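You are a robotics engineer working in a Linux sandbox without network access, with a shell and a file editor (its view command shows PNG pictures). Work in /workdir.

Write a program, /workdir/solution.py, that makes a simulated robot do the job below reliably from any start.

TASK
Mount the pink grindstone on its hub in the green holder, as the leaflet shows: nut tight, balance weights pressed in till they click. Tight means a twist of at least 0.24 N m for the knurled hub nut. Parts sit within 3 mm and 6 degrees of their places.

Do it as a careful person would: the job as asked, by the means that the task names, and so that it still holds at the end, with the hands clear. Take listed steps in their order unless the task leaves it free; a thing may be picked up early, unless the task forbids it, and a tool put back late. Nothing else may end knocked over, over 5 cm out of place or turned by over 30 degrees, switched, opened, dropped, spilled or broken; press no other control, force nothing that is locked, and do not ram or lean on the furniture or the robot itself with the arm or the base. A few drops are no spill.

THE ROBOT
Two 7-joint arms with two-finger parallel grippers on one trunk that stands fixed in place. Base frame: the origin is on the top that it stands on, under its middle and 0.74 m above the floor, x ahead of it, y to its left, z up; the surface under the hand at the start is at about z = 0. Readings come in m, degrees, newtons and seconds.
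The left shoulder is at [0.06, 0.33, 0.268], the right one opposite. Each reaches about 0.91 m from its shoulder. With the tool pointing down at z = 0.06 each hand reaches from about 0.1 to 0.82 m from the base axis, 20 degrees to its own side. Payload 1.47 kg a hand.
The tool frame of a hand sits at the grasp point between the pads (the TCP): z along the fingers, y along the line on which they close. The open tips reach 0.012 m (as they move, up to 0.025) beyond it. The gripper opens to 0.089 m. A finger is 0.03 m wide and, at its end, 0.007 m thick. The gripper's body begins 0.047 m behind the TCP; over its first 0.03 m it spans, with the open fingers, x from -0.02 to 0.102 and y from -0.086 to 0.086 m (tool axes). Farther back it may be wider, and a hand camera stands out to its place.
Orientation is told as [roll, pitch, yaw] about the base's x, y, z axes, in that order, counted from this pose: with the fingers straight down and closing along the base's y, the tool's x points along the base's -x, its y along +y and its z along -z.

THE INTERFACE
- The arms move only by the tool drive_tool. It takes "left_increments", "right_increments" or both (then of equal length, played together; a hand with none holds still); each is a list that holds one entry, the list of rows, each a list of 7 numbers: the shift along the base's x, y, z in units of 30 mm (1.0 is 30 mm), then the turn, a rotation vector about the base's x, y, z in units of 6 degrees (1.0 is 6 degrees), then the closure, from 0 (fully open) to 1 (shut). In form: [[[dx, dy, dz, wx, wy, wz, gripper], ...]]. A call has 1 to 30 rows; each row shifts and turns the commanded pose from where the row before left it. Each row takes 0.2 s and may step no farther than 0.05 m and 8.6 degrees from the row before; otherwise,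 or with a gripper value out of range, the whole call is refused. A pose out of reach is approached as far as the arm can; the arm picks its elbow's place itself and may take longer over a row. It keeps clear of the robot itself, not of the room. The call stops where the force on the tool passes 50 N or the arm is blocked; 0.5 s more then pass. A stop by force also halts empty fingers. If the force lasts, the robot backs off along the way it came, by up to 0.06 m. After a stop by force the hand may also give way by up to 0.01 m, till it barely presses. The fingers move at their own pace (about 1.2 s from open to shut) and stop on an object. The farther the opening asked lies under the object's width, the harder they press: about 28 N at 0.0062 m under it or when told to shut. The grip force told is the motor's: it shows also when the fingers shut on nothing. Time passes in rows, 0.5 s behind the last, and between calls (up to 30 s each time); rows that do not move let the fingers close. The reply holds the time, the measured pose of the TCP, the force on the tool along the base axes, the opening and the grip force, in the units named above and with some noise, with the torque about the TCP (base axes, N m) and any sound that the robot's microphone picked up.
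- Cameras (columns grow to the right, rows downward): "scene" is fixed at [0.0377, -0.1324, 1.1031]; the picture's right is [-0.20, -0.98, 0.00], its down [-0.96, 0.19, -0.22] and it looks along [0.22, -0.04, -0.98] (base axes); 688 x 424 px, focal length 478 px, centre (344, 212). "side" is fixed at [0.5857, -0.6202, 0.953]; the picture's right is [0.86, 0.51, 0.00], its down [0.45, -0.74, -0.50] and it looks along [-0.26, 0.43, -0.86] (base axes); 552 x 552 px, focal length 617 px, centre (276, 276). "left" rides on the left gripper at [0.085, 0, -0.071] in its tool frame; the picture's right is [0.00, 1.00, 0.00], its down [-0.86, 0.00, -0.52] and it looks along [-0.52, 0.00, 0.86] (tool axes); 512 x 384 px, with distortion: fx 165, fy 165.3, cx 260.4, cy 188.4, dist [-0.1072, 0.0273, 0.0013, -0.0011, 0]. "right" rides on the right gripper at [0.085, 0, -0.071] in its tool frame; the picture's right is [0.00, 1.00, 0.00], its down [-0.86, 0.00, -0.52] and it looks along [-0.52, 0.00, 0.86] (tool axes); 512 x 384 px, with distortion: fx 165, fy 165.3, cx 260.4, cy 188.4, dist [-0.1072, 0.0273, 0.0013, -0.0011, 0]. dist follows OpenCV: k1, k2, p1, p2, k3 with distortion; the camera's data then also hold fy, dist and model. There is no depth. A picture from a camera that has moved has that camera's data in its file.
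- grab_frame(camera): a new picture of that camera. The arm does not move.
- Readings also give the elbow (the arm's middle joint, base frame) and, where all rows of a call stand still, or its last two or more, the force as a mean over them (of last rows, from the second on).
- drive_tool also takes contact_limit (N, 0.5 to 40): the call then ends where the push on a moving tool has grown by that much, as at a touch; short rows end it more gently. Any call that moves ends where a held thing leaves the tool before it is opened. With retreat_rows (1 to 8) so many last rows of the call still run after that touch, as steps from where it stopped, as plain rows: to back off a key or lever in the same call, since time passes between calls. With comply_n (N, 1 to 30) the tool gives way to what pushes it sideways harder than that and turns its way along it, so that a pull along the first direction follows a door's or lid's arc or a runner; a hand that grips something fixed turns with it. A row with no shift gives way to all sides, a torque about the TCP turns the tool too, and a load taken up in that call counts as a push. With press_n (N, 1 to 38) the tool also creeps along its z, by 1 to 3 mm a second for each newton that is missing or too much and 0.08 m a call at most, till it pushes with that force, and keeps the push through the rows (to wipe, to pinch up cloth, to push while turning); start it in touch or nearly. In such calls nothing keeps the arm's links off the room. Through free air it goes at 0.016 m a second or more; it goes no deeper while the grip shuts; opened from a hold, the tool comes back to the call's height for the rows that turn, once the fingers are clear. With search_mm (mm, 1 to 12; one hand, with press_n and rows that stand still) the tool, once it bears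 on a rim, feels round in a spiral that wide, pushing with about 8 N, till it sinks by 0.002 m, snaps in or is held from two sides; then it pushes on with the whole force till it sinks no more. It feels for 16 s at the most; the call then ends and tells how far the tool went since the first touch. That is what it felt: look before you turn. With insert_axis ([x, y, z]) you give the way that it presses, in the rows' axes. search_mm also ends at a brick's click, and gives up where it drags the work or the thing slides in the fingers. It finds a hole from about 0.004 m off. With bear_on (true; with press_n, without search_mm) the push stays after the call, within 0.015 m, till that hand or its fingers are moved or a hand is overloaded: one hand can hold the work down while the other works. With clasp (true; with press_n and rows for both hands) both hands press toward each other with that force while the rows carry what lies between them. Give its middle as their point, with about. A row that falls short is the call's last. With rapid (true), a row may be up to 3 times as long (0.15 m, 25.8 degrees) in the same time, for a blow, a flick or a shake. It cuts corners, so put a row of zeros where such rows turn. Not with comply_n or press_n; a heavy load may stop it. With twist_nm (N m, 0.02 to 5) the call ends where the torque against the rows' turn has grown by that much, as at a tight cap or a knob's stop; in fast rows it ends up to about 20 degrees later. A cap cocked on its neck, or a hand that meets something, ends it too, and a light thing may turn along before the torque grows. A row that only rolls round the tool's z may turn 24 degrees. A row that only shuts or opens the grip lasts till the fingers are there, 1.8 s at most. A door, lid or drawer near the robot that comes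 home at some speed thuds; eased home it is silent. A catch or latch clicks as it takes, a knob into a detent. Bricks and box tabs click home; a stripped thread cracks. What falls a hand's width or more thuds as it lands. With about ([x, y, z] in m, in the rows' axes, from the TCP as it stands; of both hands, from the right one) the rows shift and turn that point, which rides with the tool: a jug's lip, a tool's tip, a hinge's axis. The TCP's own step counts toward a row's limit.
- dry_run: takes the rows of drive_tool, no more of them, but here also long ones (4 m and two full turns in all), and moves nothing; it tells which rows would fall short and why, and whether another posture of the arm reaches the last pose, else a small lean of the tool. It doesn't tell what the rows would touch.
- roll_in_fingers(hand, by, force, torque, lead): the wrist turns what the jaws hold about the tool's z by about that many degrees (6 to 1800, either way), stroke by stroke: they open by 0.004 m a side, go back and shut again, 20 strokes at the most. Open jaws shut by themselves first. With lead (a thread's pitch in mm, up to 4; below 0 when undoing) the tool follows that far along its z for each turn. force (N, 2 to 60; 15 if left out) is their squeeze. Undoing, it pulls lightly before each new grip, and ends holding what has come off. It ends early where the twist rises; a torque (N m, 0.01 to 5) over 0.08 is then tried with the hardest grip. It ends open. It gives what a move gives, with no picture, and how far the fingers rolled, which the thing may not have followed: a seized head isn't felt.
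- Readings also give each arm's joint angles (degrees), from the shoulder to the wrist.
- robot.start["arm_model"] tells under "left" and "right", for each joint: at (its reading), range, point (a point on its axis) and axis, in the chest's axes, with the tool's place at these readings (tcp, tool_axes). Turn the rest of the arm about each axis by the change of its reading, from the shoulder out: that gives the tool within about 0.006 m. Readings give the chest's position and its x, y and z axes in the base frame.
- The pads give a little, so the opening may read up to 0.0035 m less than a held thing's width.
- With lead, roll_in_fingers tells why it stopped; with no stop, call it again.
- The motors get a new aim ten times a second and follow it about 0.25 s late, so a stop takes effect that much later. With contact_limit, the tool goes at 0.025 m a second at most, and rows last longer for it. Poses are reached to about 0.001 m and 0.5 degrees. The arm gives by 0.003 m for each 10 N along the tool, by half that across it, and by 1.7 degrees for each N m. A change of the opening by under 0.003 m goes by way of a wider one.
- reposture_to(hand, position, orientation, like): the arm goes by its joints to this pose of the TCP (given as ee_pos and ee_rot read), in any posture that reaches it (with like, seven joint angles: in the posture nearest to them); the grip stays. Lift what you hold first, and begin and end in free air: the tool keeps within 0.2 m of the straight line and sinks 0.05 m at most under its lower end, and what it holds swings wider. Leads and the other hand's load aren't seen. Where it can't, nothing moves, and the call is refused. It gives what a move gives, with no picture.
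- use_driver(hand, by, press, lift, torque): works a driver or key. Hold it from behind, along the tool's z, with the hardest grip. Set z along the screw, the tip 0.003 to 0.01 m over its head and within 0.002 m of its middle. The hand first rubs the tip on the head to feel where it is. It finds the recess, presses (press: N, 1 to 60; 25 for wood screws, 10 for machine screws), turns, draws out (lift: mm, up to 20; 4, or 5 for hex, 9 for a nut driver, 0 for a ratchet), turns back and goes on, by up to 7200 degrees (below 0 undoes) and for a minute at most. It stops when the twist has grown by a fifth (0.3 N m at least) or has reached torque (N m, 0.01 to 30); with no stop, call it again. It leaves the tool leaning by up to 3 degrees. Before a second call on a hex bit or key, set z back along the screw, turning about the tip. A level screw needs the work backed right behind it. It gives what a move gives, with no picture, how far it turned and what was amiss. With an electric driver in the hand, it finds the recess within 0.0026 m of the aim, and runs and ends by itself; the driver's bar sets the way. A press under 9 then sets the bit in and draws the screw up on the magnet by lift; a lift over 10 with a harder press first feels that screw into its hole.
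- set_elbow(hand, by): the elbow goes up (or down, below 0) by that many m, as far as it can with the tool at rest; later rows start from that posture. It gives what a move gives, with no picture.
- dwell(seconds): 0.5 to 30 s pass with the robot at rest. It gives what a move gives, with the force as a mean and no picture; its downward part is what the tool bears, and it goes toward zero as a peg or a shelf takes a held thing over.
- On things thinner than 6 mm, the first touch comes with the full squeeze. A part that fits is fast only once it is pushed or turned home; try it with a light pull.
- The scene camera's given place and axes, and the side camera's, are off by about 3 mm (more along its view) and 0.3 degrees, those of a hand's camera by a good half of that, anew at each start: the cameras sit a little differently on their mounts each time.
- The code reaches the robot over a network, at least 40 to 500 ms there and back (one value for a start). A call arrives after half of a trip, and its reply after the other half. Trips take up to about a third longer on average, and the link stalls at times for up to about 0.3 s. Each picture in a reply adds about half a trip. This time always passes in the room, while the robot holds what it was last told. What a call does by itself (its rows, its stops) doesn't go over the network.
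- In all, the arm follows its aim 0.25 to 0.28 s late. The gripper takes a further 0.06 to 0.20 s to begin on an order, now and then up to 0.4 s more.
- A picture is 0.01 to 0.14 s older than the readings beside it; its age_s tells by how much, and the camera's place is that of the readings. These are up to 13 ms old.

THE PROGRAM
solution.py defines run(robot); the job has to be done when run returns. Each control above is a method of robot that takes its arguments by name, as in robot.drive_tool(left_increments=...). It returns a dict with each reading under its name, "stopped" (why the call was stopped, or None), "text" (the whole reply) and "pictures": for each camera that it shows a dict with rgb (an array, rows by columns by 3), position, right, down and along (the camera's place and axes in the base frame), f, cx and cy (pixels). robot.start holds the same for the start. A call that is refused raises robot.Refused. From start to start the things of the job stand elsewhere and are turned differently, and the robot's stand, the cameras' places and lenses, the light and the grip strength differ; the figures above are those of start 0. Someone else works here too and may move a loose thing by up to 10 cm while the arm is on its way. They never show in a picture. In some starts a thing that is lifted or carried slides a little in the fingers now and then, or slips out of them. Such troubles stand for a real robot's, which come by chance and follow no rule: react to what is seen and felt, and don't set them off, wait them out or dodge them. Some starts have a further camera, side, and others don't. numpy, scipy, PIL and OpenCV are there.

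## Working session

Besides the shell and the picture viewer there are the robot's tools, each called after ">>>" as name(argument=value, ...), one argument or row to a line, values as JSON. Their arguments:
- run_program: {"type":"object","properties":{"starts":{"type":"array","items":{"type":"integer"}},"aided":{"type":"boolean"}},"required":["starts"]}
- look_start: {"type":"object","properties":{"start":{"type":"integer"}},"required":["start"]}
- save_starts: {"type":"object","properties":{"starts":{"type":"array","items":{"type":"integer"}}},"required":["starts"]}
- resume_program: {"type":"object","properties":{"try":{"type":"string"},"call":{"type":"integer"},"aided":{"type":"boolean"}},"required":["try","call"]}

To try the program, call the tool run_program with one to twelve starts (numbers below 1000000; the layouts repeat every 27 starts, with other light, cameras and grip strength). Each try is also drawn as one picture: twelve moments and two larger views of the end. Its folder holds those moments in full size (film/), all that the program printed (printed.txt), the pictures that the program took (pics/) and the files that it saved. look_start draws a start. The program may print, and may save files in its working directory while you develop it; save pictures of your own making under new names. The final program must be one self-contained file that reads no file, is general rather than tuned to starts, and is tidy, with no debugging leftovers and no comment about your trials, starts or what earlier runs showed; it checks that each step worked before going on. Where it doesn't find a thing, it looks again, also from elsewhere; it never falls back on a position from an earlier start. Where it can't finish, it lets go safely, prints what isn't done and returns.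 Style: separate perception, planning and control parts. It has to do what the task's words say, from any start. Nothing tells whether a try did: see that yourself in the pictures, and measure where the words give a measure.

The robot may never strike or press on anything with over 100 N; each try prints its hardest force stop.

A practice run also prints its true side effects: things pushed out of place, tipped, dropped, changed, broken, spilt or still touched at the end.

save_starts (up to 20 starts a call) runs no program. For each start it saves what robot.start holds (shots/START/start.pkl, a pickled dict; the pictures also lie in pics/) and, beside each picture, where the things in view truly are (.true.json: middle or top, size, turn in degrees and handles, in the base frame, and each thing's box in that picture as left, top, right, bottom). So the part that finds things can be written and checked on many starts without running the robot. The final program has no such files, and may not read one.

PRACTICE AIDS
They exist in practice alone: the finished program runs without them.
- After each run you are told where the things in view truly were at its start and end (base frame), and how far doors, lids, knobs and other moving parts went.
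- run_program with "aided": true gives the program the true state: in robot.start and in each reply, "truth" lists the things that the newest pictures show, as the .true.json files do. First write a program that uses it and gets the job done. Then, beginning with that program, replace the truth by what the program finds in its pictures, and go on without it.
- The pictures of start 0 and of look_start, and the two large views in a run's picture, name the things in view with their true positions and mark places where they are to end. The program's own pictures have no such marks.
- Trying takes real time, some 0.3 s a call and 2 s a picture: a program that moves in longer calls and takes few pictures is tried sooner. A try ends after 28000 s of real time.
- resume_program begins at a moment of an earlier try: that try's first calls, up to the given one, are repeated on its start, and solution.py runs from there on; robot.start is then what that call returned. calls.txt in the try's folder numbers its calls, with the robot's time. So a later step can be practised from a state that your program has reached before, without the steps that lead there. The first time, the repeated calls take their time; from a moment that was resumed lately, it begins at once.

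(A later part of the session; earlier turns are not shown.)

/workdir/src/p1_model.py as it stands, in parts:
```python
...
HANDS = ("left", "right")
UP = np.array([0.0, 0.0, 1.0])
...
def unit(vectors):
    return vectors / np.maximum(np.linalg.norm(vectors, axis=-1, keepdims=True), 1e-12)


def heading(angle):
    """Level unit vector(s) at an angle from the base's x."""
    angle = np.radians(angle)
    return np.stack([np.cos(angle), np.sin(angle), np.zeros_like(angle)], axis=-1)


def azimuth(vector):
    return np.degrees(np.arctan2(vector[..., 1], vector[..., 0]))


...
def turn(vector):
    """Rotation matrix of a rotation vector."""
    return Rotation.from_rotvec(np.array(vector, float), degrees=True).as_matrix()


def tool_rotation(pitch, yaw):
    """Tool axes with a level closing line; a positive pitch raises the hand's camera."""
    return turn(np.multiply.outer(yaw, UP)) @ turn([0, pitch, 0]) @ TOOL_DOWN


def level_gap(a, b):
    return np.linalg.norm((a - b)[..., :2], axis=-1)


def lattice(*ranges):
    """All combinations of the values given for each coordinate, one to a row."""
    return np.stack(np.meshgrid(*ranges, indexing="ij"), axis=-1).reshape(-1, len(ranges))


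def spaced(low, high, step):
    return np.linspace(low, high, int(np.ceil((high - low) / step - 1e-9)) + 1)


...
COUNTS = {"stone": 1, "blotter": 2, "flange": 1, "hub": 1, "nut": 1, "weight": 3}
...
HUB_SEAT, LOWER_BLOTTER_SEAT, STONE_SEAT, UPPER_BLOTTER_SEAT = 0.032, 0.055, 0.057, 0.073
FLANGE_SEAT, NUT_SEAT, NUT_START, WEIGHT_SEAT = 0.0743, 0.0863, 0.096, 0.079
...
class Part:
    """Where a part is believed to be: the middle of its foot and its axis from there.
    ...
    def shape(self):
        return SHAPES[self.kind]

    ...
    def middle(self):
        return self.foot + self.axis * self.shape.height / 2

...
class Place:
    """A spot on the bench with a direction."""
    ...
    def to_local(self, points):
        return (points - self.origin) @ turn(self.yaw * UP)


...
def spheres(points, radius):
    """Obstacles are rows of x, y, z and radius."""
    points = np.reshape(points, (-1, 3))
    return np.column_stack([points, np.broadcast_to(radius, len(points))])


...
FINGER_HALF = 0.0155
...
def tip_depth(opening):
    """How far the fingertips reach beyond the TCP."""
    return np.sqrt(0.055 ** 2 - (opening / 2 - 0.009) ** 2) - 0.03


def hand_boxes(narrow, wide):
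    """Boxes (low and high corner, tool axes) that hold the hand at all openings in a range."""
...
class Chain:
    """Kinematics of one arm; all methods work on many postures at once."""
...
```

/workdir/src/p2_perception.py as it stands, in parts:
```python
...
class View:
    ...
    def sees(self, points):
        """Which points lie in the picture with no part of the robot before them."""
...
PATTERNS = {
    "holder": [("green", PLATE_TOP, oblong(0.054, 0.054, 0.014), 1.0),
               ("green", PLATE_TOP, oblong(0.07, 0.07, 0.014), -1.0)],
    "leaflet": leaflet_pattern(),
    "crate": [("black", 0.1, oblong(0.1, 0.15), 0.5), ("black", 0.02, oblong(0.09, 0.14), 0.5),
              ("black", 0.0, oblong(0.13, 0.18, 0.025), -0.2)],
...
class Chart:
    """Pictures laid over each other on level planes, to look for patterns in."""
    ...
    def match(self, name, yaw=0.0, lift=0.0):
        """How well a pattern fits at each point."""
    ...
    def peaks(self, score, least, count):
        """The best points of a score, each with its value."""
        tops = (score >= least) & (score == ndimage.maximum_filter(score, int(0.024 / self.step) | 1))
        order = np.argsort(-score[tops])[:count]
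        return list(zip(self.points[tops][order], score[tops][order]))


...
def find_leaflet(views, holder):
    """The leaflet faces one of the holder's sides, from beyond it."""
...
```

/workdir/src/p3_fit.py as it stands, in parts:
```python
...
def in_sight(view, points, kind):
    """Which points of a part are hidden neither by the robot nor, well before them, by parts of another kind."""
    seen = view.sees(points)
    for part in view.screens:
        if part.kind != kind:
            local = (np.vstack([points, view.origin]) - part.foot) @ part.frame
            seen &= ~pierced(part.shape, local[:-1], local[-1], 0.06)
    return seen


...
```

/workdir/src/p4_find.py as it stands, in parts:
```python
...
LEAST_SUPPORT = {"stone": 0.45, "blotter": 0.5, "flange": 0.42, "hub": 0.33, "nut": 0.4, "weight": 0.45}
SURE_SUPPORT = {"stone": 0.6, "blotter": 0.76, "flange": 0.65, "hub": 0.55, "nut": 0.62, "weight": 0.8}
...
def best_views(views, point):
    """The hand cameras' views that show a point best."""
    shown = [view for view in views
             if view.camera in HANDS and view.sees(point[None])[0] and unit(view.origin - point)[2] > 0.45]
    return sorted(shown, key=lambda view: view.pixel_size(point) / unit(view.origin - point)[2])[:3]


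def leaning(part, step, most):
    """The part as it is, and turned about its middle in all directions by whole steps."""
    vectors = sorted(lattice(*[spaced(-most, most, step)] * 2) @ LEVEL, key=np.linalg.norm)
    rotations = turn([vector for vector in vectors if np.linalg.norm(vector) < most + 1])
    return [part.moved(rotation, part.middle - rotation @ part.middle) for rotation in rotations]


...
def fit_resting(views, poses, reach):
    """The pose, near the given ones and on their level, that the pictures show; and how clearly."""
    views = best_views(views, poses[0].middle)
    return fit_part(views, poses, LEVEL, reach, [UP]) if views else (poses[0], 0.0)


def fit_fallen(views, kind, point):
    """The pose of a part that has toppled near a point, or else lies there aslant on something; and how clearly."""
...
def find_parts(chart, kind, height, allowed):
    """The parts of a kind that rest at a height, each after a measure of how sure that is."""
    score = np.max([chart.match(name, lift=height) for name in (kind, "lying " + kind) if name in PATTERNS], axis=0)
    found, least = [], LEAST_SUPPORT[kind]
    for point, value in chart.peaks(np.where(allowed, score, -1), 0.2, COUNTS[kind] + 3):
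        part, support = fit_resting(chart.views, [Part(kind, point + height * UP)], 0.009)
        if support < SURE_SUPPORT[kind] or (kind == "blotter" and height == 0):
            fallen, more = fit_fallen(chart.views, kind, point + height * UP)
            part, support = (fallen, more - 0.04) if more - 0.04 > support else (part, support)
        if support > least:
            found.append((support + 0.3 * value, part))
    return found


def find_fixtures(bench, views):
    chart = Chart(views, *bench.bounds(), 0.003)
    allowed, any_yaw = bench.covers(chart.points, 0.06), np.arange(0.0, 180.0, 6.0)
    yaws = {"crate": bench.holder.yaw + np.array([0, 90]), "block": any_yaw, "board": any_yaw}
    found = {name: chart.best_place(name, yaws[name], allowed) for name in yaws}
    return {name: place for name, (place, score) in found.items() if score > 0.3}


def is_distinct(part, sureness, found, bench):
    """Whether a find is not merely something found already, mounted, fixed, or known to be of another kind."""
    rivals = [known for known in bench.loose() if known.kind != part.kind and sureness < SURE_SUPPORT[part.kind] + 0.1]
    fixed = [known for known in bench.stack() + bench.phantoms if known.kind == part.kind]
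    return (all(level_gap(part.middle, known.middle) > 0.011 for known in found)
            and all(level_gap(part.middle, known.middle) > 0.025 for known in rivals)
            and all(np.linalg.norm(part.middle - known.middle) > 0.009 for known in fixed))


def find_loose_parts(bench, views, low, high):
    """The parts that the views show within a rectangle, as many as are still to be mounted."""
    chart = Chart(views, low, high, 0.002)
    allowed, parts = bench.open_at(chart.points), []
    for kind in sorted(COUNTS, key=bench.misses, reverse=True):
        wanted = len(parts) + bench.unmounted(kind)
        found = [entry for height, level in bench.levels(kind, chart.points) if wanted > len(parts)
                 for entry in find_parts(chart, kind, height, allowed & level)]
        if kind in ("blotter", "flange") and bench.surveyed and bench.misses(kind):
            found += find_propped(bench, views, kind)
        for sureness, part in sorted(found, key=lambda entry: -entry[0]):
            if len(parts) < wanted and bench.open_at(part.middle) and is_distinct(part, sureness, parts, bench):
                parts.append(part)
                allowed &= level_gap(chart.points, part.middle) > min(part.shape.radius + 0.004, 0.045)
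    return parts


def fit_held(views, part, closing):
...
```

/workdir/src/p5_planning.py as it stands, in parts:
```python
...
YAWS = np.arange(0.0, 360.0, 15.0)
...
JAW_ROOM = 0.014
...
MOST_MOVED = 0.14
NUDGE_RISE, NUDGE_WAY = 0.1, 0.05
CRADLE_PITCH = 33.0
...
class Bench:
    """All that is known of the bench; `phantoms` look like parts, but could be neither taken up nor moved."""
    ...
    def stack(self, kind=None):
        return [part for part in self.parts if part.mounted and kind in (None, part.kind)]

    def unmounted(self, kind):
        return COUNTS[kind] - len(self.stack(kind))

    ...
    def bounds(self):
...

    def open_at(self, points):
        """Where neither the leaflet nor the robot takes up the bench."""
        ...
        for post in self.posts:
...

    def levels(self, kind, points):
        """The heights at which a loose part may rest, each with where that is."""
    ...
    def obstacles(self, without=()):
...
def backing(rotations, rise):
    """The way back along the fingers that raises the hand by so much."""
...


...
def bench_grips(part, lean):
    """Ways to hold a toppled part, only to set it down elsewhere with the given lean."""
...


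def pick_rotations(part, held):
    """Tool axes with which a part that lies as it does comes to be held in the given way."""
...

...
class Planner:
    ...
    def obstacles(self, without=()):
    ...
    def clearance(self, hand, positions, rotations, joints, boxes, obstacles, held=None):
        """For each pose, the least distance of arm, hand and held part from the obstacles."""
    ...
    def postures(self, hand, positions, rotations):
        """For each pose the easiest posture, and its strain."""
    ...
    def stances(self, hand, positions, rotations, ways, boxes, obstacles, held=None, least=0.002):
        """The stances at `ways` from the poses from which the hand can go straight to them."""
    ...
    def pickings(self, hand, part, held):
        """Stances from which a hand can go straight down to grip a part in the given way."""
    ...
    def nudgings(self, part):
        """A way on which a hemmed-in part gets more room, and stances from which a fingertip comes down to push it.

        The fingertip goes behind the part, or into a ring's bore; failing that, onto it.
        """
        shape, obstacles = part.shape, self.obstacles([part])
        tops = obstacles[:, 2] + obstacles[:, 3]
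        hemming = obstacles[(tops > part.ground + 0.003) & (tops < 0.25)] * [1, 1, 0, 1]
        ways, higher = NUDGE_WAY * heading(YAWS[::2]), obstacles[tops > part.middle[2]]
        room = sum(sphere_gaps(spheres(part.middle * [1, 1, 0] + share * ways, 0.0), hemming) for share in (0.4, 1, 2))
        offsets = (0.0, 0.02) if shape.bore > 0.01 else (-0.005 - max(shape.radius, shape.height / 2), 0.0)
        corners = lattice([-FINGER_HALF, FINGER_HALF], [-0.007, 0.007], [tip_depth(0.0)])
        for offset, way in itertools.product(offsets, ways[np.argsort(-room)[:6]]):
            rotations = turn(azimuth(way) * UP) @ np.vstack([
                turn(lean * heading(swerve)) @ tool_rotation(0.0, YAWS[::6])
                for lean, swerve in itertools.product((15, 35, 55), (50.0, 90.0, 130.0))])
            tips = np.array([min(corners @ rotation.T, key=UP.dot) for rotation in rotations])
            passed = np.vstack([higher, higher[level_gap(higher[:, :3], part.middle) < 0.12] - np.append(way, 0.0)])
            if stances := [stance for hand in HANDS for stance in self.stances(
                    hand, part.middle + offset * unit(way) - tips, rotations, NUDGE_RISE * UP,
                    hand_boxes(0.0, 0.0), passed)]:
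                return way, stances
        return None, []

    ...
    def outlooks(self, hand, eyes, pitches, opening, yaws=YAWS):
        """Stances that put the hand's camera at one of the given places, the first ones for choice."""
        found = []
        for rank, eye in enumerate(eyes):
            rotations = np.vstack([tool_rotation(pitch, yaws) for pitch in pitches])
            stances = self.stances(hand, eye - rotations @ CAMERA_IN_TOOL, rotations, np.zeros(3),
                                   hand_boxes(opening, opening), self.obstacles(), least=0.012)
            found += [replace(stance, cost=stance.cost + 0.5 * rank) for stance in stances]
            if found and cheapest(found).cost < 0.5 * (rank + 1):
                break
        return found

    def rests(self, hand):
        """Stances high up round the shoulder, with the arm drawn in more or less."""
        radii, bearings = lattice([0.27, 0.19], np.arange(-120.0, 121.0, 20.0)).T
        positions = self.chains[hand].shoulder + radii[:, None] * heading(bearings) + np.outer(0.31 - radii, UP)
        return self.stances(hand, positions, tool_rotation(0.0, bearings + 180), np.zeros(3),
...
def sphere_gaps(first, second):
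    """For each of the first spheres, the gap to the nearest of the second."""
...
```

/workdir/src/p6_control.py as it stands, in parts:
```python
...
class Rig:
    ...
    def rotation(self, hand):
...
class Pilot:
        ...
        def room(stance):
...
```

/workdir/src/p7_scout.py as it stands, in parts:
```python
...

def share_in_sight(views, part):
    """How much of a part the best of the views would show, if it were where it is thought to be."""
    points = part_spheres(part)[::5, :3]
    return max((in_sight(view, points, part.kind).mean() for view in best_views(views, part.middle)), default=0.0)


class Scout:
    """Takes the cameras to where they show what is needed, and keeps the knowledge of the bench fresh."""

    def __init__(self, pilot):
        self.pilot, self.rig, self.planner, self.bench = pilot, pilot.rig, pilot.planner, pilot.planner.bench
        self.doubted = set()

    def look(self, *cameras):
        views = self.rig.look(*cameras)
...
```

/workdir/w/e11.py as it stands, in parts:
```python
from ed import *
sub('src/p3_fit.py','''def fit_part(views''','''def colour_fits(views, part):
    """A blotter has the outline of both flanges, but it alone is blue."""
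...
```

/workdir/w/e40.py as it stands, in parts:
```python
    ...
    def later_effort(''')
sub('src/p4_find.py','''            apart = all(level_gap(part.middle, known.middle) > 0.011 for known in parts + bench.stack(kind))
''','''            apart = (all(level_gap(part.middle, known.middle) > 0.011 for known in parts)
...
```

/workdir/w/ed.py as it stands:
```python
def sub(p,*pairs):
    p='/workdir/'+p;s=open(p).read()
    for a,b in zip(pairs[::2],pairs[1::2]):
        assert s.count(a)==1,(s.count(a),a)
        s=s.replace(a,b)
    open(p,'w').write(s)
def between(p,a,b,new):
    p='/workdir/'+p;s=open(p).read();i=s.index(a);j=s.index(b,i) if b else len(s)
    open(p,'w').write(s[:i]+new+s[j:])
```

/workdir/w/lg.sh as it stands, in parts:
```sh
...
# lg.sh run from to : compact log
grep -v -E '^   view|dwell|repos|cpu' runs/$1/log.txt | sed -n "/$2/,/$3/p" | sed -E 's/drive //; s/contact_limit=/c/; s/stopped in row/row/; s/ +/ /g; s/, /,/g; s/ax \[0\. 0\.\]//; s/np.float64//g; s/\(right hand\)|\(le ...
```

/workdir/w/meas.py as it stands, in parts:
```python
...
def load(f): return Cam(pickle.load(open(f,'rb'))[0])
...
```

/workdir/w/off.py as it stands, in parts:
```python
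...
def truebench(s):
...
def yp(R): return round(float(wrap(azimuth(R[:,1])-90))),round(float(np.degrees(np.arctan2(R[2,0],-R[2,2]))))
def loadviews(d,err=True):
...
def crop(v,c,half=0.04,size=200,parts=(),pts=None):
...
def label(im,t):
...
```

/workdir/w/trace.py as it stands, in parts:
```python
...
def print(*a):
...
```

```bash
cd /workdir; grep -E "^(##|>> (note|search|take))|STOP" runs/036_start63/log.txt | sed -E 's/ ax \[[^]]*\]//g; s/np.float64//g; s/STOP stopped in row ([0-9]+) \((\w+) hand.*/STOP \1 \2/' | cut -c1-330 | head -48
```

```text
>> note [[stone [ 525.4 -268.5   30. ]; blotter [143.7  92.5  20. ]; blotter [225.6  42.5  20. ]; flange [ 207.1 -186.2    0. ]; hub [293.6 -61.9  -0. ]; weight [ 437.5 -128.     0. ]; weight [ 274.  -229.8    0. ]; weight [ 284.5 -323.     0. ]]]
>> search_bench []
>> note [[stone [ 524.9 -268.1   30. ]; blotter [226.3  42.3  20. ]; blotter [144.3  92.3  20. ]; flange [ 207.  -186.2    0. ]; hub [293.5 -62.3   0. ]; weight [ 274.2 -230.     0. ]; weight [ 284.3 -323.1    0. ]; weight [ 437.  -128.2    0. ]]]
## DROP hub lift [ 0.29 -0.06  0.13]
## Setback: the hub slipped out of the left hand.
>> search_near [[ 0.2945 -0.062   0.1584]]
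>> note [[hub [295.1 -63.4   0. ]; blotter [144.   91.8  20. ]; blotter [226.2  41.9  20. ]; flange [ 206.8 -186.3    0. ]; weight [ 274.  -229.8    0. ]; weight [ 437.1 -128.3    0. ]]]
    210.1 drive l contact_limit=5 [ 357.3 -173.1   84.7] [0.2, -0.1, 89.6] F [-0.3, 0.6, -1.6] Mz 0.0 w 0.0248 25.2  STOP 13 left
## Done: hub into the holder.
    251.6 drive r contact_limit=5 [ 357.4 -172.4   93.1] [0.2, 0.0, 135.1] F [-1.7, -0.7, 0.2] Mz -0.03 w 0.058 6.8  STOP 8 right
    276.8 drive r contact_limit=5 [ 357.2 -174.3   81.4] [0.0, 0.0, -134.8] F [0.2, -0.2, 0.6] Mz -0.02 w 0.0345 0.2  STOP 5 right
## Done: first blotter on.
>> search_near [[ 0.357  -0.1733  0.    ]]
>> note [[stone [ 525.  -268.5   30. ]; flange [ 207.3 -186.3    0. ]; weight [ 437.3 -128.2    0. ]; weight [ 284.7 -323.2    0. ]; weight [ 274.5 -230.     0. ]]]
>> take [stone [ 525.  -268.5   30. ]; Cradle(opening=0.068, touch=-0.009, bearings={'left': (105.0), 'right': (285.0)}, swing=-15.0)]
    324.8 drive l contact_limit=6 [ 500.1 -177.1   35.7] [0.0, 33.0, 104.8] F [-0.4, 0.2, -0.2] Mz 0.04 w 0.068 0.1  STOP 11 right
    324.8 drive r contact_limit=6 [ 550.3 -360.    38.6] [0.4, 32.9, -74.8] F [-0.8, -0.3, 0.4] Mz 0.0 w 0.0684 0.2  STOP 11 right
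## Setback: the hands got no hold of the stone.
>> search_near [[ 0.357  -0.1733  0.    ]]
>> note [[stone [ 524.8 -268.3   30. ]; flange [ 206.7 -186.4    0. ]; weight [ 284.3 -323.1    0. ]; weight [ 437.2 -128.4    0. ]; weight [ 274.1 -230.1    0. ]]]
>> take [stone [ 524.8 -268.3   30. ]; Cradle(opening=0.085, touch=-0.009, bearings={'left': (175.0), 'right': (335.0)}, swing=-10.0)]
    369.7 drive l contact_limit=6 [ 438.2 -261.5   34. ] [-0.3, 33.1, 174.8] F [-0.3, 0.7, -0.8] Mz -0.02 w 0.0854 0.0  STOP 11 right
    369.7 drive r contact_limit=6 [ 605.5 -304.9   36.1] [-0.2, 33.1, -25.2] F [0.6, -0.2, -0.4] Mz -0.01 w 0.0854 0.4  STOP 11 right
## Setback: the hands got no hold of the stone.
>> search_near [[ 0.357  -0.1733  0.    ]]
>> note [[stone [ 525.5 -268.7   30. ]; flange [ 207.2 -186.1    0. ]; weight [ 437.9 -128.2    0. ]; weight [ 284.9 -323.2    0. ]; weight [ 274.6 -229.9    0. ]]]
>> take [stone [ 525.5 -268.7   30. ]; Cradle(opening=0.085, touch=-0.009, bearings={'left': (120.0), 'right': (300.0)}, swing=-30.0)]
    411.2 drive l contact_limit=6 [ 482.3 -192.8   31.3] [0.2, 32.8, 120.2] F [-0.5, 0.4, -0.1] Mz 0.01 w 0.0854 0.2  STOP 11 right
    411.2 drive r contact_limit=6 [ 570.6 -345.2   37. ] [0.7, 33.0, -59.5] F [0.3, -0.2, -0.5] Mz 0.01 w 0.0854 0.0  STOP 11 right
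## Setback: the hands got no hold of the stone.
>> search_near [[ 0.357  -0.1733  0.    ]]
>> note [[stone [ 525.1 -268.7   30. ]; flange [ 206.9 -186.6    0. ]; weight [ 437.5 -128.4    0. ]; weight [ 284.6 -323.5    0. ]; weight [ 274.1 -230.3    0. ]]]
>> take [stone [ 525.1 -268.7   30. ]; Cradle(opening=0.068, touch=-0.009, bearings={'left': (105.0), 'right': (285.0)}, swing=-15.0)]
    454.9 drive l contact_limit=6 [ 501.1 -177.1   31.7] [-0.1, 33.1, 104.9] F [-0.1, -0.1, 0.2] Mz 0.0 w 0.0683 0.1  STOP 13 right
    454.9 drive r contact_limit=6 [ 551.1 -361.8   35.3] [0.1, 33.0, -75.1] F [-1.1, -0.5, 1.7] Mz 0.02 w 0.0683 0.2  STOP 13 right
## Setback: the hands got no hold of the stone.
>> search_near [[ 0.357  -0.1733  0.    ]]
>> note [[stone [ 524.8 -268.1   30. ]; flange [ 206.8 -186.2    0. ]; weight [ 284.6 -323.     0. ]; weight [ 437.4 -128.3    0. ]; weight [ 273.9 -229.7    0. ]]]
>> take [stone [ 524.8 -268.1   30. ]; Cradle(opening=0.085, touch=0.007, bearings={'left': (90.0), 'right': (280.0)}, swing=0.0)]
    537.0 drive l contact_limit=8 [356.6 -93.4  67.2] [0.4, 32.1, 91.0] F [-0.8, 3.3, -0.1] Mz -0.01 w 0.0854 2.1  STOP 18 left
    537.0 drive r contact_limit=8 [ 371.2 -250.7   75.2] [0.4, 32.6, -79.8] F [-0.2, -5.4, -1.9] Mz 0.02 w 0.085 2.2  STOP 18 left
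## Done: stone on.
## DROP blotter 0.92 [ 0.35 -0.15  0.14]
## Setback: the blotter slipped out of the right hand.
>> search_near [[ 0.3545 -0.1652  0.0827]]
>> note [[blotter [ 353.8 -161.7   91.6]; flange [ 206.8 -186.1    0. ]; weight [ 284.3 -323.1    0. ]; weight [ 437.  -127.9    0. ]; weight [ 274.1 -228.6    0. ]]]
    636.1 drive r contact_limit=5 [ 356.2 -174.2   94.3] [-0.3, 0.0, -135.0] F [-0.5, 0.5, 1.5] Mz -0.01 w 0.0572 7.9  STOP 8 right
## Done: second blotter on.
```

```bash
cd /workdir/w; cat > c41.py <<'EOF'
from off import *
V,E=loadviews('/workdir/runs/036_start63');H=Place(*E['holder']);c=np.array([0.594,-0.334,0.009])
vs=[v for v in V if 'survey' in v.tag and 'look_over' in v.tag and v.camera=='right']
ims=[label(crop(v,c,0.06,200),f'v{v.id} {H.to_local(v.origin).round(2)}\n{v.sees(c[None])[0]}') for v in vs]
cv2.imwrite('/tmp/a.png',np.hstack(ims))
for name,S in (('survey',[v for v in V[:16]]),('search',[v for v in V[:26] if 'search_bench' in v.tag])):
    ch=Chart(S,c-0.15,c+0.15,0.002)
    sc=np.max([ch.match(n,lift=0) for n in ('nut','lying nut') if n in PATTERNS],axis=0)
    print(name,[(p.round(3),round(float(x),2)) for p,x in ch.peaks(sc,0.05,4)],[v.id for v in best_views(S,c)],fit_resting(S,[Part('nut',c*[1,1,0])],0.009)[1])
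EOF
python3 c41.py; sed -n 128,216p ../src/p2_perception.py
```

```text
survey [(array([ 0.593, -0.333,  0.   ]), 0.32), (array([ 0.717, -0.193,  0.   ]), 0.25), (array([ 0.739, -0.221,  0.   ]), 0.11)] [10, 11, 1] 0.5736989230711967
search [(array([ 0.717, -0.195,  0.   ]), 0.48), (array([ 0.593, -0.335,  0.   ]), 0.38), (array([ 0.739, -0.219,  0.   ]), 0.21), (array([ 0.485, -0.191,  0.   ]), 0.14)] [21, 23, 22] 0.44069885934279385


# What each thing looks like from above: material, height, where, and how much that counts.
PATTERNS = {
    "holder": [("green", PLATE_TOP, oblong(0.054, 0.054, 0.014), 1.0),
               ("green", PLATE_TOP, oblong(0.07, 0.07, 0.014), -1.0)],
    "leaflet": leaflet_pattern(),
    "crate": [("black", 0.1, oblong(0.1, 0.15), 0.5), ("black", 0.02, oblong(0.09, 0.14), 0.5),
              ("black", 0.0, oblong(0.13, 0.18, 0.025), -0.2)],
    "block": [("wood", 0.014, oblong(0.0625, 0.017), 1.0), ("pink", 0.046, oblong(0.0625, 0.017), 0.25),
              ("wood", 0.014, oblong(0.0765, 0.031, 0.01), -0.7)],
    "board": [("wood", 0.008, oblong(0.08, 0.03), 1.0), ("blue", 0.022, oblong(0.08, 0.03), 1.0),
              ("wood", 0.008, oblong(0.095, 0.045, 0.01), -0.7)],
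    "stone": [("pink", 0.016, ring(0.055, 0.074), 1.0), ("pink", 0.016, ring(0.077, 0.095), -0.8)],
    "blotter": [("blue", 0.002, ring(0.014, 0.028), 1.0), ("blue", 0.002, ring(0.0, 0.011), -0.4),
                ("blue", 0.002, ring(0.031, 0.04), -0.8)],
    "flange": [("dark", 0.012, ring(0.014, 0.028), 1.0), ("dark", 0.012, ring(0.033, 0.042), -1.0),
               ("grey", 0.004, ring(0.0, 0.008), -0.3), ("grey", 0.012, ring(0.014, 0.028), 0.3)],
    "hub": [("grey", 0.023, ring(0.014, 0.028), 0.8), ("grey", 0.023, ring(0.0, 0.01), 0.2),
            ("grey", 0.023, ring(0.033, 0.042), -1.0)],
    "lying hub": [("grey", 0.028, ring(0.0, 0.016), 0.6), ("grey", 0.028, ring(0.042, 0.052), -0.8),
                  ("black", 0.028, ring(0.012, 0.036), 0.8), ("black", 0.028, ring(0.048, 0.058), -0.9)],
    "nut": [("grey", 0.019, ring(0.007, 0.0145), 1.0), ("grey", 0.019, ring(0.019, 0.028), -1.5)],
    "lying nut": [("grey", 0.022, ring(0.0, 0.009), 0.8), ("grey", 0.022, ring(0.021, 0.03), -0.9)],
    "weight": [("brass", 0.021, ring(0.0, 0.005), 0.5), ("brass", 0.011, ring(0.0, 0.005), 0.5),
               ("brass", 0.015, ring(0.016, 0.022), -1.0)],
    "lying weight": [("brass", 0.007, ring(0.0, 0.007), 1.0), ("brass", 0.007, ring(0.016, 0.022), -1.0)],
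}


class Chart:
    """Pictures laid over each other on level planes, to look for patterns in."""
    COARSE = 4

    def __init__(self, views, low, high, step):
        self.views, self.step = views, step
        cells = np.ceil((np.asarray(high) - low)[:2] / step / self.COARSE).astype(int)
        self.size = tuple(cells * self.COARSE)
        self.points = self.grid(low, self.size, step)
        self.coarse_points = self.grid(low, cells, step * self.COARSE)
        self.trusts, self.layers = {}, {}

    @staticmethod
    def grid(low, size, step):
        x, y = (low[i] + (np.arange(size[i]) + 0.5) * step for i in range(2))
        return lattice(x, y, [0.0]).reshape(*size, 3)

    def enlarge(self, coarse):
        return cv2.resize(coarse.astype(np.float32), self.size[::-1], interpolation=cv2.INTER_LINEAR)

    def trust(self, height):
        """How much each picture counts at each point: most where it is fine and looks steeply down."""
        height = round(height / 0.05) * 0.05 + 0.01
        if height not in self.trusts:
            points = self.coarse_points.reshape(-1, 3) + height * UP
            trusts = [view.sees(points) * ramp(unit(view.origin - points)[:, 2], 0.15, 0.8)
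                      / (1 + (view.pixel_size(points) / 0.002) ** 3) for view in self.views]
            self.trusts[height] = [self.enlarge(t.reshape(self.coarse_points.shape[:2])) for t in trusts]
        return self.trusts[height]

    def layer(self, material, height):
        if (material, height) not in self.layers:
            total, trusts = np.zeros(self.size, np.float32), self.trust(height)
            for view, trust in zip(self.views, trusts):
                pixels = self.enlarge(view.project(self.coarse_points + height * UP))
                total += trust * likeness(view.sample(pixels), material)
            self.layers[material, height] = total / np.maximum(sum(trusts), 0.05)
        return self.layers[material, height]

    def match(self, name, yaw=0.0, lift=0.0):
        """How well a pattern fits at each point."""
        score = np.zeros(self.size, np.float32)
        for material, height, points, weight in PATTERNS[name]:
            cells = np.rint(points @ turn(yaw * UP)[:2, :2].T / self.step).astype(int)
            half = np.abs(cells).max()
            kernel = np.zeros((2 * half + 1,) * 2, np.float32)
            np.add.at(kernel, tuple((cells + half).T), weight / len(cells))
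            score += cv2.filter2D(self.layer(material, height + lift), -1, kernel, borderType=cv2.BORDER_CONSTANT)
        return score

    def best_place(self, name, yaws, allowed=True):
        """The place where a pattern fits best, and how well."""
        best, best_score = None, -np.inf
        for yaw in yaws:
            score = np.where(allowed, self.match(name, yaw), -1)
            if score.max() > best_score:
                best, best_score = Place(self.points.reshape(-1, 3)[score.argmax()], float(yaw)), score.max()
        return best, best_score
```

View /tmp/a.png

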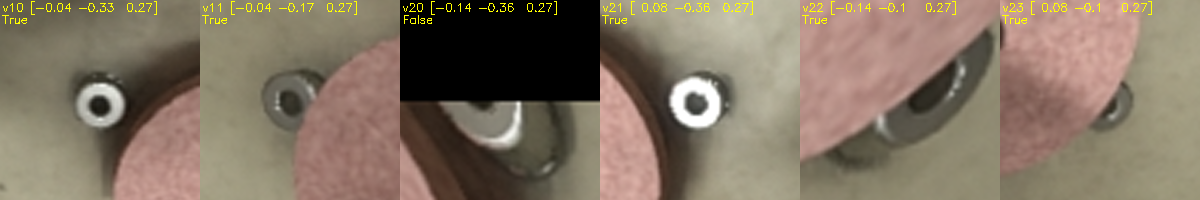

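```bash
cd /workdir/w; cat > c42.py <<'EOF'
from off import *
V,E=loadviews('/workdir/runs/036_start63');H=Place(*E['holder']);c=np.array([0.594,-0.334,0.009])
b=truebench(63%27);b.parts=[];b.holder=H
for name,S in (('survey',[v for v in V[:16]]),('search',[v for v in V[:26] if 'search_bench' in v.tag])):
    ch=Chart(S,*b.bounds(),0.002)
    sc=np.max([ch.match(n,lift=0) for n in ('nut','lying nut') if n in PATTERNS],axis=0)
    print(name,[(H.to_local(p)[:2].round(2),round(float(x),2)) for p,x in ch.peaks(np.where(b.open_at(ch.points),sc,-1),0.2,14)])
EOF
python3 c42.py | sed 's/array//g'; cat det.py
```

```text
survey [(([ 0.18, -0.08]), 0.4), (([ 0.18, -0.03]), 0.39), (([0.01, 0.13]), 0.39), (([0.03, 0.11]), 0.38), (([0.08, 0.62]), 0.36), (([ 0.41, -0.52]), 0.36), (([0.2 , 0.17]), 0.35), (([ 0.05, -0.28]), 0.32), (([-0.13,  0.1 ]), 0.32), (([-0.1 ,  0.07]), 0.31), (([-0.09,  0.1 ]), 0.31), (([ 0.37, -0.33]), 0.28), (([0.35, 0.26]), 0.27), (([0.04, 0.14]), 0.26)]
search [(([0.08, 0.62]), 0.63), (([ 0.31, -0.26]), 0.56), (([ 0.36, -0.21]), 0.47), (([-0.36,  0.4 ]), 0.46), (([ 0.24, -0.27]), 0.43), (([ 0.27, -0.3 ]), 0.42), (([0.2 , 0.16]), 0.41), (([ 0.28, -0.18]), 0.4), (([0.31, 0.55]), 0.39), (([ 0.05, -0.28]), 0.38), (([0.01, 0.12]), 0.37), (([0.05, 0.13]), 0.37), (([0.2 , 0.12]), 0.35), (([0.03, 0.14]), 0.34)]
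"""survey detection on recorded runs"""
from off import *
import multiprocessing as mp
def one(d):
    V,E=loadviews(d);W=[v for v in V if v.tag.startswith(('find_bench','survey')) and 'search' not in v.tag];T=trueparts(W);h=Place(*E['holder'])
    b=Bench(h,find_leaflet(W,h),[np.zeros(3),np.array([.06,.33,0]),np.array([.06,-.33,0])]);t0=time.time()
    F=find_loose_parts(b,W,*b.bounds());out=[]
    for p in F:
        t=min([t for t in T if t.kind==p.kind],key=lambda t:level_gap(p.middle,t.middle));e=(p.middle-t.middle)*1000
        if np.abs(e).max()>2.5 or p.axis@t.axis<0.99: out.append(f'{p.kind} {p.middle} e{e.round()} lean {p.lean:.0f}/{t.lean:.0f}')
    print(d[-11:],len(F),f'{time.time()-t0:.0f}s',*out,flush=True)
with mp.get_context('fork').Pool(2) as P: P.map(one,[d for d in sorted(glob.glob('/workdir/runs/'+sys.argv[1]+'_*')) if os.path.exists(d+'/calib.pkl')],1)
```

```bash
cd /workdir/w; grep -E "^(>> (nudge|set_aside|grasp))" ../runs/036_start62/log.txt | sed -n 11,16p | cut -c1-160; cat > c43.py <<'EOF'
from off import *
n=62%27;S=pickle.load(open(f'/workdir/shots/{n}/start.pkl','rb'));ch={h:Chain(S,h) for h in HANDS}
b=truebench(n);b.surveyed=True;o=b.holder.origin
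b.parts=[Part(k,o+z*UP,mounted=True) for k,z in (('hub',HUB_SEAT),('stone',STONE_SEAT),('flange',FLANGE_SEAT),('nut',NUT_SEAT))]
ax=np.array([0,1.,0]);p=Part('weight',np.array([0.251,-0.069,0.006])-0.0115*ax,ax);b.parts.append(p);P=Planner(ch,b)
for lean in (0,90):
  for held,c in bench_grips(p,lean):
    R=pick_rotations(p,held);pos=p.foot-R@held.foot;out=[]
    for h in HANDS:
        j,s=P.postures(h,pos,R);cl=P.clearance(h,pos,R,j,hand_boxes(held.span,held.span+JAW_ROOM),P.obstacles([p]))
        out+=[(h[0],yp(r),round(float(a),1),round(float(1000*x))) for r,a,x in zip(R,s,cl) if np.isfinite(a) and x>-0.002]
    print(lean,round(c,1),out,[len(P.pickings(h,p,held)) for h in HANDS])
EOF
python3 c43.py
```

```text
>> grasp [weight [ 429.5 -297.4    0. ] ax [0. 0.]; right [ 435. -288.  158.] yaw 60 pitch 0 c0.1; weight [10.5  0.  35.4] ax [0. 0.]]
>> grasp [weight [ 338.9 -172.7    0. ] ax [0. 0.]; left [ 339. -183.  158.] yaw 90 pitch 0 c0.3; weight [-10.5   0.   35.4] ax [0. 0.]]
>> set_aside [weight [251.4 -80.3   6. ] ax [ 0.1 57.3]; .]
>> nudge [weight [251.4 -80.3   6. ] ax [ 0.1 57.3]]
>> set_aside [weight [346.5 -83.8  79. ] ax [ 37.6 -43.2]; .]
>> nudge [weight [346.5 -83.8  79. ] ax [ 37.6 -43.2]]
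0 0.4 [('l', (90, 60), 3.2, 0), ('r', (90, 60), 1.5, 0)] [0, 0]
90 2.5 [('l', (0, 0), 0.0, 0), ('l', (0, -15), 0.1, 0), ('l', (0, -30), 0.3, 0), ('r', (0, 0), 0.0, 0), ('r', (0, -15), 0.2, 0), ('r', (0, -30), 0.5, 0)] [0, 0]
90 2.5 [('l', (-180, 0), 0.0, 0), ('l', (-180, -15), 0.0, 0), ('l', (-180, -30), 0.1, 0), ('r', (-180, 0), 0.0, 0), ('r', (-180, -15), 0.0, 0), ('r', (-180, -30), 0.0, 0)] [0, 0]
90 2.5 [('l', (0, 0), 0.0, 0), ('l', (0, 15), 0.0, 0), ('l', (0, 30), 0.1, 0), ('r', (0, 0), 0.0, 0), ('r', (0, 15), 0.0, 0), ('r', (0, 30), 0.4, 0)] [0, 0]
90 2.5 [('l', (-180, 0), 0.0, 0), ('l', (-180, 15), 0.1, 0), ('l', (-180, 30), 0.3, 0), ('l', (-180, 45), 0.5, 3), ('r', (-180, 0), 0.0, 0), ('r', (-180, 15), 0.2, 0), ('r', (-180, 30), 0.5, 0), ('r', (-180, 45), 0.9, 3)] [0, 0]
90 0.0 [('l', (-90, 0), 0.2, 0), ('r', (-90, 0), 0.0, 0)] [0, 0]
90 0.0 [('l', (90, 0), 0.0, 0), ('r', (90, 0), 0.0, 0)] [0, 0]
90 0.4 [('l', (-90, 15), 0.8, 0), ('r', (-90, 15), 0.2, 0)] [0, 0]
90 0.4 [('l', (90, -15), 0.0, 0), ('r', (90, -15), 0.2, 0)] [0, 0]
90 0.4 [('l', (-90, -15), 0.1, 0), ('r', (-90, -15), 0.0, 0)] [0, 0]
90 0.4 [('l', (90, 15), 0.1, 0), ('r', (90, 15), 0.5, 0)] [0, 0]
90 1.4 [('l', (-90, 30), 1.2, 0), ('r', (-90, 30), 0.9, 0)] [0, 0]
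90 1.4 [('l', (90, -30), 0.0, 0), ('r', (90, -30), 0.9, 0)] [0, 0]
90 1.4 [('l', (-90, -30), 0.9, 0), ('r', (-90, -30), 0.0, 0)] [0, 0]
90 1.4 [('l', (90, 30), 0.9, 0), ('r', (90, 30), 1.0, 0)] [0, 0]
90 3.2 [('l', (-90, 45), 1.3, 0), ('r', (-90, 45), 1.6, 0)] [0, 0]
90 3.2 [('l', (90, 45), 1.6, 0), ('r', (90, 45), 1.4, 0)] [0, 0]
```

```bash
cd /workdir/w; python3 - <<'EOF'
from ed import *
between('src/p5_planning.py','        corners = lattice([-FINGER_HALF','                return way, stances','''        rotations = turn(azimuth(ways[room.argmax()]) * UP) @ np.vstack([
            turn(lean * heading(bearing)) @ tool_rotation(0.0, bearing + YAWS[::6])
            for lean, bearing in itertools.product((10, 30, 50), (40.0, 90.0, 140.0))])
        corners = lattice([-FINGER_HALF, FINGER_HALF], [-0.007, 0.007], [tip_depth(0.0)]) @ rotations.transpose(0, 2, 1)
        tips = np.array([four[np.argsort(four[:, 2])[:2]].mean(axis=0) for four in corners])
        for offset, way in itertools.product(offsets, ways[np.argsort(-room)[:7]]):
            lead = (corners - tips[:, None])[corners[..., 2] < tips[:, None, 2] + 1e-4].reshape(-1, 2, 3) @ unit(way)
            spots = part.middle + np.outer(offset - (offset < 0) * lead.max(axis=1), unit(way))
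            passed = np.vstack([higher, higher[level_gap(higher[:, :3], part.middle) < 0.12] - np.append(way, 0.0)])
            if stances := [stance for hand in HANDS for stance in self.stances(
                    hand, spots - tips, rotations, backing(rotations, NUDGE_RISE), hand_boxes(0.0, 0.0), passed)]:
''')
EOF
sed -n '/def nudgings/,/return None, \[\]/p' ../src/p5_planning.py | wc -l
```

```text
24
```

```bash
cd /workdir/w; python3 - <<'EOF'
from ed import *
between('src/p5_planning.py','        offsets = (0.0, 0.02) if','        return None, []','''        offsets = (0.0, 0.02) if shape.bore > 0.01 else (-FINGER_HALF - max(shape.radius, shape.height / 2), 0.0)
        rotations = np.vstack([turn(lean * heading(side)) @ tool_rotation(0.0, side + YAWS[::6]) for lean, side in
                               lattice([10, 25, 40, 52], azimuth(ways[room.argmax()]) + np.array([45, 90, 135]))])
        lowest_edges = -np.sign(rotations[:, 2].round(3)) * [FINGER_HALF, 0.007, tip_depth(0.0)]
        tips = np.einsum("nij,nj->ni", rotations, lowest_edges)
        for offset, way in itertools.product(offsets, ways[np.argsort(-room)[:7]]):
            passed = np.vstack([higher, higher[level_gap(higher[:, :3], part.middle) < 0.12] - np.append(way, 0.0)])
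            if stances := [replace(stance, cost=stance.cost + 8 * abs(stance.rotation[2, 1])) for hand in HANDS
                           for stance in self.stances(hand, part.middle + offset * unit(way) - tips, rotations,
                                                      backing(rotations, NUDGE_RISE), hand_boxes(0.0, 0.0), passed)]:
                return way, stances
''')
sub('src/p5_planning.py','NUDGE_WAY = 0.1, 0.05','NUDGE_WAY = 0.1, 0.055')
s=open('/workdir/src/p7_scout.py').read();i=s.index('def share_in_sight');j=s.index('class Scout');f=s[i:j];open('/workdir/src/p7_scout.py','w').write(s[:i]+s[j:])
sub('src/p4_find.py','def leaning(',f+'def leaning(')
between('src/p4_find.py','    found, least = [], LEAST_SUPPORT[kind]','def find_fixtures','''    found = []
    for point, value in chart.peaks(np.where(allowed, score, -1), 0.2, 14):
        part, support = fit_resting(chart.views, [Part(kind, point + height * UP)], 0.009)
        if support < SURE_SUPPORT[kind] or (kind == "blotter" and height == 0):
            fallen, more = fit_fallen(chart.views, kind, point + height * UP)
            part, support = (fallen, more - 0.04) if more - 0.04 > support else (part, support)
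        if support > LEAST_SUPPORT[kind] and share_in_sight(chart.views, part) > 0.5:
            found.append((support + 0.3 * value, part))
        if sum(sureness > SURE_SUPPORT[kind] + 0.15 for sureness, _ in found) == COUNTS[kind]:
            break
    return found


''')
sub('src/p4_find.py','''                allowed &= level_gap(chart.points, part.middle) > min(part.shape.radius + 0.004, 0.045)
''','''                allowed &= level_gap(chart.points, part.middle) > min(part.shape.radius + 0.004, 0.045)
                for view in views if kind == "stone" else ():
                    view.screens = view.screens + [part]
''','''    return (all(level_gap(part.middle, known.middle) > 0.011 for known in found)
''','''    within = bench.stack("flange") if part.kind == "weight" else []
    return (all(level_gap(part.middle, known.middle) > 0.011 for known in found)
            and all(level_gap(part.middle, known.middle) > known.shape.radius + 0.003 for known in within)
''')
sub('src/p3_fit.py','if part.kind != kind:','if part.kind != kind or (kind == "weight" and part.mounted):','by parts of another kind."""','by other parts."""')
EOF
grep -n "screens" ../src/p2*; cat >> c43.py <<'EOF'
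t0=time.time();w,st=P.nudgings(p);print(w,[(s.hand,s.position,yp(s.rotation),round(s.cost,1)) for s in sorted(st,key=lambda s:s.cost)[:3]],time.time()-t0)
EOF
python3 c43.py | tail -1; cd ..; export OMP_NUM_THREADS=1; python3 w/det.py '03[56]'; python3 w/det.py '01[89]' | tr '\n' ';'
```

```text
19:        self.screens = []
None [] 10.172058820724487
035_start55 9 9s
035_start54 9 11s
035_start57 9 14s
035_start56 9 14s
035_start61 9 9s
035_start58 9 13s
036_start55 9 8s
036_start56 9 14s
036_start62 9 10s
036_start64 9 11s
036_start63 9 28s
036_start65 9 39s
018_start10 9 7s;/018_start1 9 10s;018_start12 9 42s;018_start13 9 44s;018_start17 9 13s;018_start21 9 8s;018_start22 9 7s;018_start24 9 36s;018_start26 9 41s;/018_start3 9 13s;/018_start4 9 10s;/018_start9 9 17s;019_start11 9 45s;019_start12 9 48s;019_start15 9 16s;/019_start2 9 10s;019_start17 9 17s;019_start22 9 10s;/019_start3 9 16s;/019_start4 9 11s;019_start24 9 48s;/019_start5 9 15s;/019_start6 9 13s;/019_start7 9 9s;
```

```bash
cd /workdir/w; python3 - <<'EOF'
from ed import *
between('src/p4_find.py','def find_parts(','def find_fixtures','''def find_parts(bench, chart, kind, allowed):
    """The parts of a kind that rest where that is allowed, each after a measure of how sure that is."""
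    peaks, found = [], []
    for height, level in bench.levels(kind, chart.points):
        score = np.max([chart.match(name, lift=height) for name in (kind, "lying " + kind) if name in PATTERNS], axis=0)
        peaks += [(point + height * UP, value) for point, value in chart.peaks(np.where(allowed & level, score, -1))]
    for point, value in sorted(peaks, key=lambda peak: -peak[1])[:14]:
        sure = [part for sureness, part in found if sureness > SURE_SUPPORT[kind] + 0.15]
        if len(sure) == bench.unmounted(kind) or any(level_gap(part.middle, point) < part.shape.radius for part in sure):
            continue
        part, support = fit_resting(chart.views, [Part(kind, point)], 0.009)
        if support < SURE_SUPPORT[kind] or (kind == "blotter" and bench.surveyed):
            fallen, more = fit_fallen(chart.views, kind, point)
            part, support = (fallen, more - 0.04) if more - 0.04 > support else (part, support)
        if support > LEAST_SUPPORT[kind] and share_in_sight(chart.views, part) > 0.5:
            found.append((support + 0.3 * value, part))
    return found


''')
between('src/p4_find.py','        found = [entry for height, level','        if kind in ("blotter", "flange") and bench.surveyed','''        found = find_parts(bench, chart, kind, allowed)
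''')
between('src/p2_perception.py','    def peaks(','\n\ndef find_holder','''    def peaks(self, score):
        """The points where a score is high, each with its value."""
        tops = (score >= 0.2) & (score == ndimage.maximum_filter(score, int(0.024 / self.step) | 1))
        return zip(self.points[tops], score[tops])
''')
EOF
cat > c44.py <<'EOF'
exec(open('c43.py').read().split('for lean')[0])
obs=P.obstacles([p]);higher=obs[obs[:,2]+obs[:,3]>p.middle[2]]
hem=obs[(obs[:,2]+obs[:,3]>0.003)&(obs[:,2]<0.25)]*[1,1,0,1];ways=NUDGE_WAY*heading(YAWS[::2])
room=sum(sphere_gaps(spheres(p.middle*[1,1,0]+s*ways,0.),hem) for s in (.4,1,2));print(room)
L=lattice([25,40,45,52],azimuth(ways[room.argmax()])+np.array([45,90,135]))
R=np.vstack([turn(l*heading(s))@tool_rotation(0.,s+YAWS[::6]) for l,s in L])
tips=np.einsum('nij,nj->ni',R,-np.sign(R[:,2].round(3))*[FINGER_HALF,.007,tip_depth(0.)])
for h in HANDS:
  for up in (0,0.06,0.1):
    pos=p.middle-tips+backing(R,up);j,s=P.postures(h,pos,R);cl=P.clearance(h,pos,R,j,hand_boxes(0,0),higher)
    print(h,up,' '.join('%d'%(1000*c) if a<6 else '-' for a,c in zip(s,cl)))
EOF
python3 c44.py; cd ..; export OMP_NUM_THREADS=1; python3 w/det.py '03[56]'| tr '\n' ';'; python3 w/det.py '01[89]' | tr '\n' ';'
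```

```text
[0.006 0.008 0.033 0.083 0.138 0.148 0.153 0.165 0.124 0.065 0.014 0.006]
left 0 0 0 0 0 0 0 0 0 0 0 0 0 1 0 1 0 0 0 0 0 0 0 0 0 3 -1 3 2 0 -1 0 0 -10 -7 -11 -7 1 -17 1 7 1 -17 1 0 -26 -25 -26 -25
left 0.06 12 4 12 4 5 2 5 2 0 0 0 0 13 -15 13 21 0 3 0 3 -47 -42 -48 -42 -7 -16 -7 -4 -12 -10 -11 -10 -73 -69 -74 -69 -26 -26 -26 -26 -27 -26 -27 -26 -104 -102 -105 -102
left 0.1 - 44 49 48 33 39 33 38 12 19 12 19 -7 0 -7 0 -26 -22 -26 -22 -69 -62 -70 -62 -26 -26 -26 -26 -40 -38 -40 -38 -99 -93 -100 -93 -53 -50 -53 -50 -49 -50 -49 -50 - - - -
right 0 0 0 0 0 0 0 0 0 0 0 0 0 1 0 1 0 0 0 0 0 0 0 0 0 3 -1 3 2 0 -1 0 0 0 -1 0 0 1 -17 1 7 1 -17 1 0 0 -17 0 0
right 0.06 12 4 12 4 5 2 - 2 - - - - 13 -15 13 21 - - - - - - - - -7 -16 -7 -4 - - - - - - - - -29 -26 -29 -26 - - - - - - - -
right 0.1 49 44 49 48 - - - - - - - - -7 0 -7 0 - - - - - - - - -26 -26 -26 -26 - - - - - - - - -68 -63 -68 -63 - - - - - - - -
035_start55 9 6s;035_start54 9 9s;035_start57 9 11s;035_start56 9 11s;035_start61 9 6s;035_start58 9 10s;036_start55 9 5s;036_start56 9 11s;036_start62 9 6s;036_start64 9 8s;036_start63 9 23s;036_start65 9 37s;018_start10 9 6s;/018_start1 9 7s;018_start12 9 41s;018_start13 9 46s;018_start17 9 11s;018_start21 9 6s;018_start22 9 6s;018_start24 9 38s;018_start26 9 40s;/018_start3 9 10s;/018_start4 9 5s;/018_start9 9 12s;019_start11 9 30s;019_start15 9 10s;019_start12 9 35s;/019_start2 9 5s;019_start17 9 10s;019_start22 9 5s;/019_start3 9 11s;/019_start4 9 6s;019_start24 9 36s;/019_start5 9 12s;/019_start7 9 7s;/019_start6 9 9s;
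```

```bash
cd /workdir/w; python3 - <<'EOF'
from ed import *
sub('src/p5_planning.py','''lattice([10, 25, 40, 52], azimuth(ways[room.argmax()]) + np.array([45, 90, 135]))])''','''lattice([15, 38, 55], azimuth(ways[room.argmax()]) + spaced(20, 160, 35))])''','NUDGE_WAY = 0.1, 0.055','NUDGE_WAY = 0.07, 0.055')
EOF
python3 c43.py | tail -1; cat > c45.py <<'EOF'
from off import *
import cProfile,pstats
V,E=loadviews('/workdir/runs/018_start13');W=[v for v in V if v.tag.startswith(('find_bench','survey')) and 'search' not in v.tag];h=Place(*E['holder'])
b=Bench(h,find_leaflet(W,h),[np.zeros(3),np.array([.06,.33,0]),np.array([.06,-.33,0])])
import off
f=off.fit_fallen
def g(v,k,p):
    t0=time.time();r=f(v,k,p);print(k,h.to_local(p).round(2),'%.2f %.1fs'%(r[1],time.time()-t0),end='; ');return r
off.fit_fallen=g
find_loose_parts(b,W,*b.bounds())
EOF
OMP_NUM_THREADS=1 python3 c45.py
```

```text
None [] 12.411153554916382
hub [-0.05  0.47  0.  ] 0.37 3.7s; hub [-0.36 -0.3   0.  ] 0.00 0.0s; hub [-0.36 -0.33  0.  ] 0.23 0.6s; hub [-0.35  0.39  0.  ] 0.00 0.0s; hub [-0.35 -0.27  0.  ] 0.00 0.0s; hub [0.42 0.5  0.  ] 0.00 0.0s; hub [-0.1   0.06  0.  ] 0.16 7.6s; hub [-0.32 -0.33  0.  ] 0.27 0.6s; hub [ 0.32 -0.57  0.  ] 0.36 0.3s; hub [ 0.15 -0.03  0.  ] 0.19 6.0s; hub [0.15 0.18 0.  ] 0.23 3.6s; hub [0.42 0.37 0.  ] 0.26 0.9s; hub [ 0.42 -0.57  0.  ] 0.19 0.4s; hub [0.15 0.07 0.  ] 0.18 7.1s; 
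```

```bash
cd /workdir/w; python3 - <<'EOF'
from ed import *
between('src/p4_find.py','    for point, value in sorted(peaks','        part, support = fit_resting(chart.views','''    for rank, (point, value) in enumerate(sorted(peaks, key=lambda peak: -peak[1])[:14]):
        enough = 1.2 * (SURE_SUPPORT if rank < COUNTS[kind] + 4 else LEAST_SUPPORT)[kind] + 0.05
        sure = [part for sureness, part in found if sureness > enough]
        if len(sure) >= bench.unmounted(kind):
            break
        if any(level_gap(part.middle, point) < part.shape.radius for part in sure):
            continue
''')
EOF
grep -E "FIT inspect" ../runs/036_start56/log.txt | head -3; cat > c46.py <<'EOF'
from off import *
V,E=loadviews('/workdir/runs/036_start56');H=Place(*E['holder']);c=H.origin+0.06*UP
vs=[v for v in V if 'inspect' in v.tag][:5];print([t for t in vs[0].truth if t['name']=='wheel hub'])
cv2.imwrite('/tmp/a.png',np.hstack([crop(v,c,0.07,220) for v in vs]))
EOF
python3 c46.py
```

```text
   FIT inspect hub [338.  -67.4  38.9] ax [-17.9 -18.1] s0.38 ERR [ 6.2  2.7 -1.2] tilt 71 yaw 132.0
[{'name': 'wheel hub', 'centre': [0.321, -0.081, 0.071], 'size': [0.058, 0.058, 0.069], 'yaw': 132.0, 'tilt': 71, 'foot_top_z': [0.024, 0.118]}]
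```

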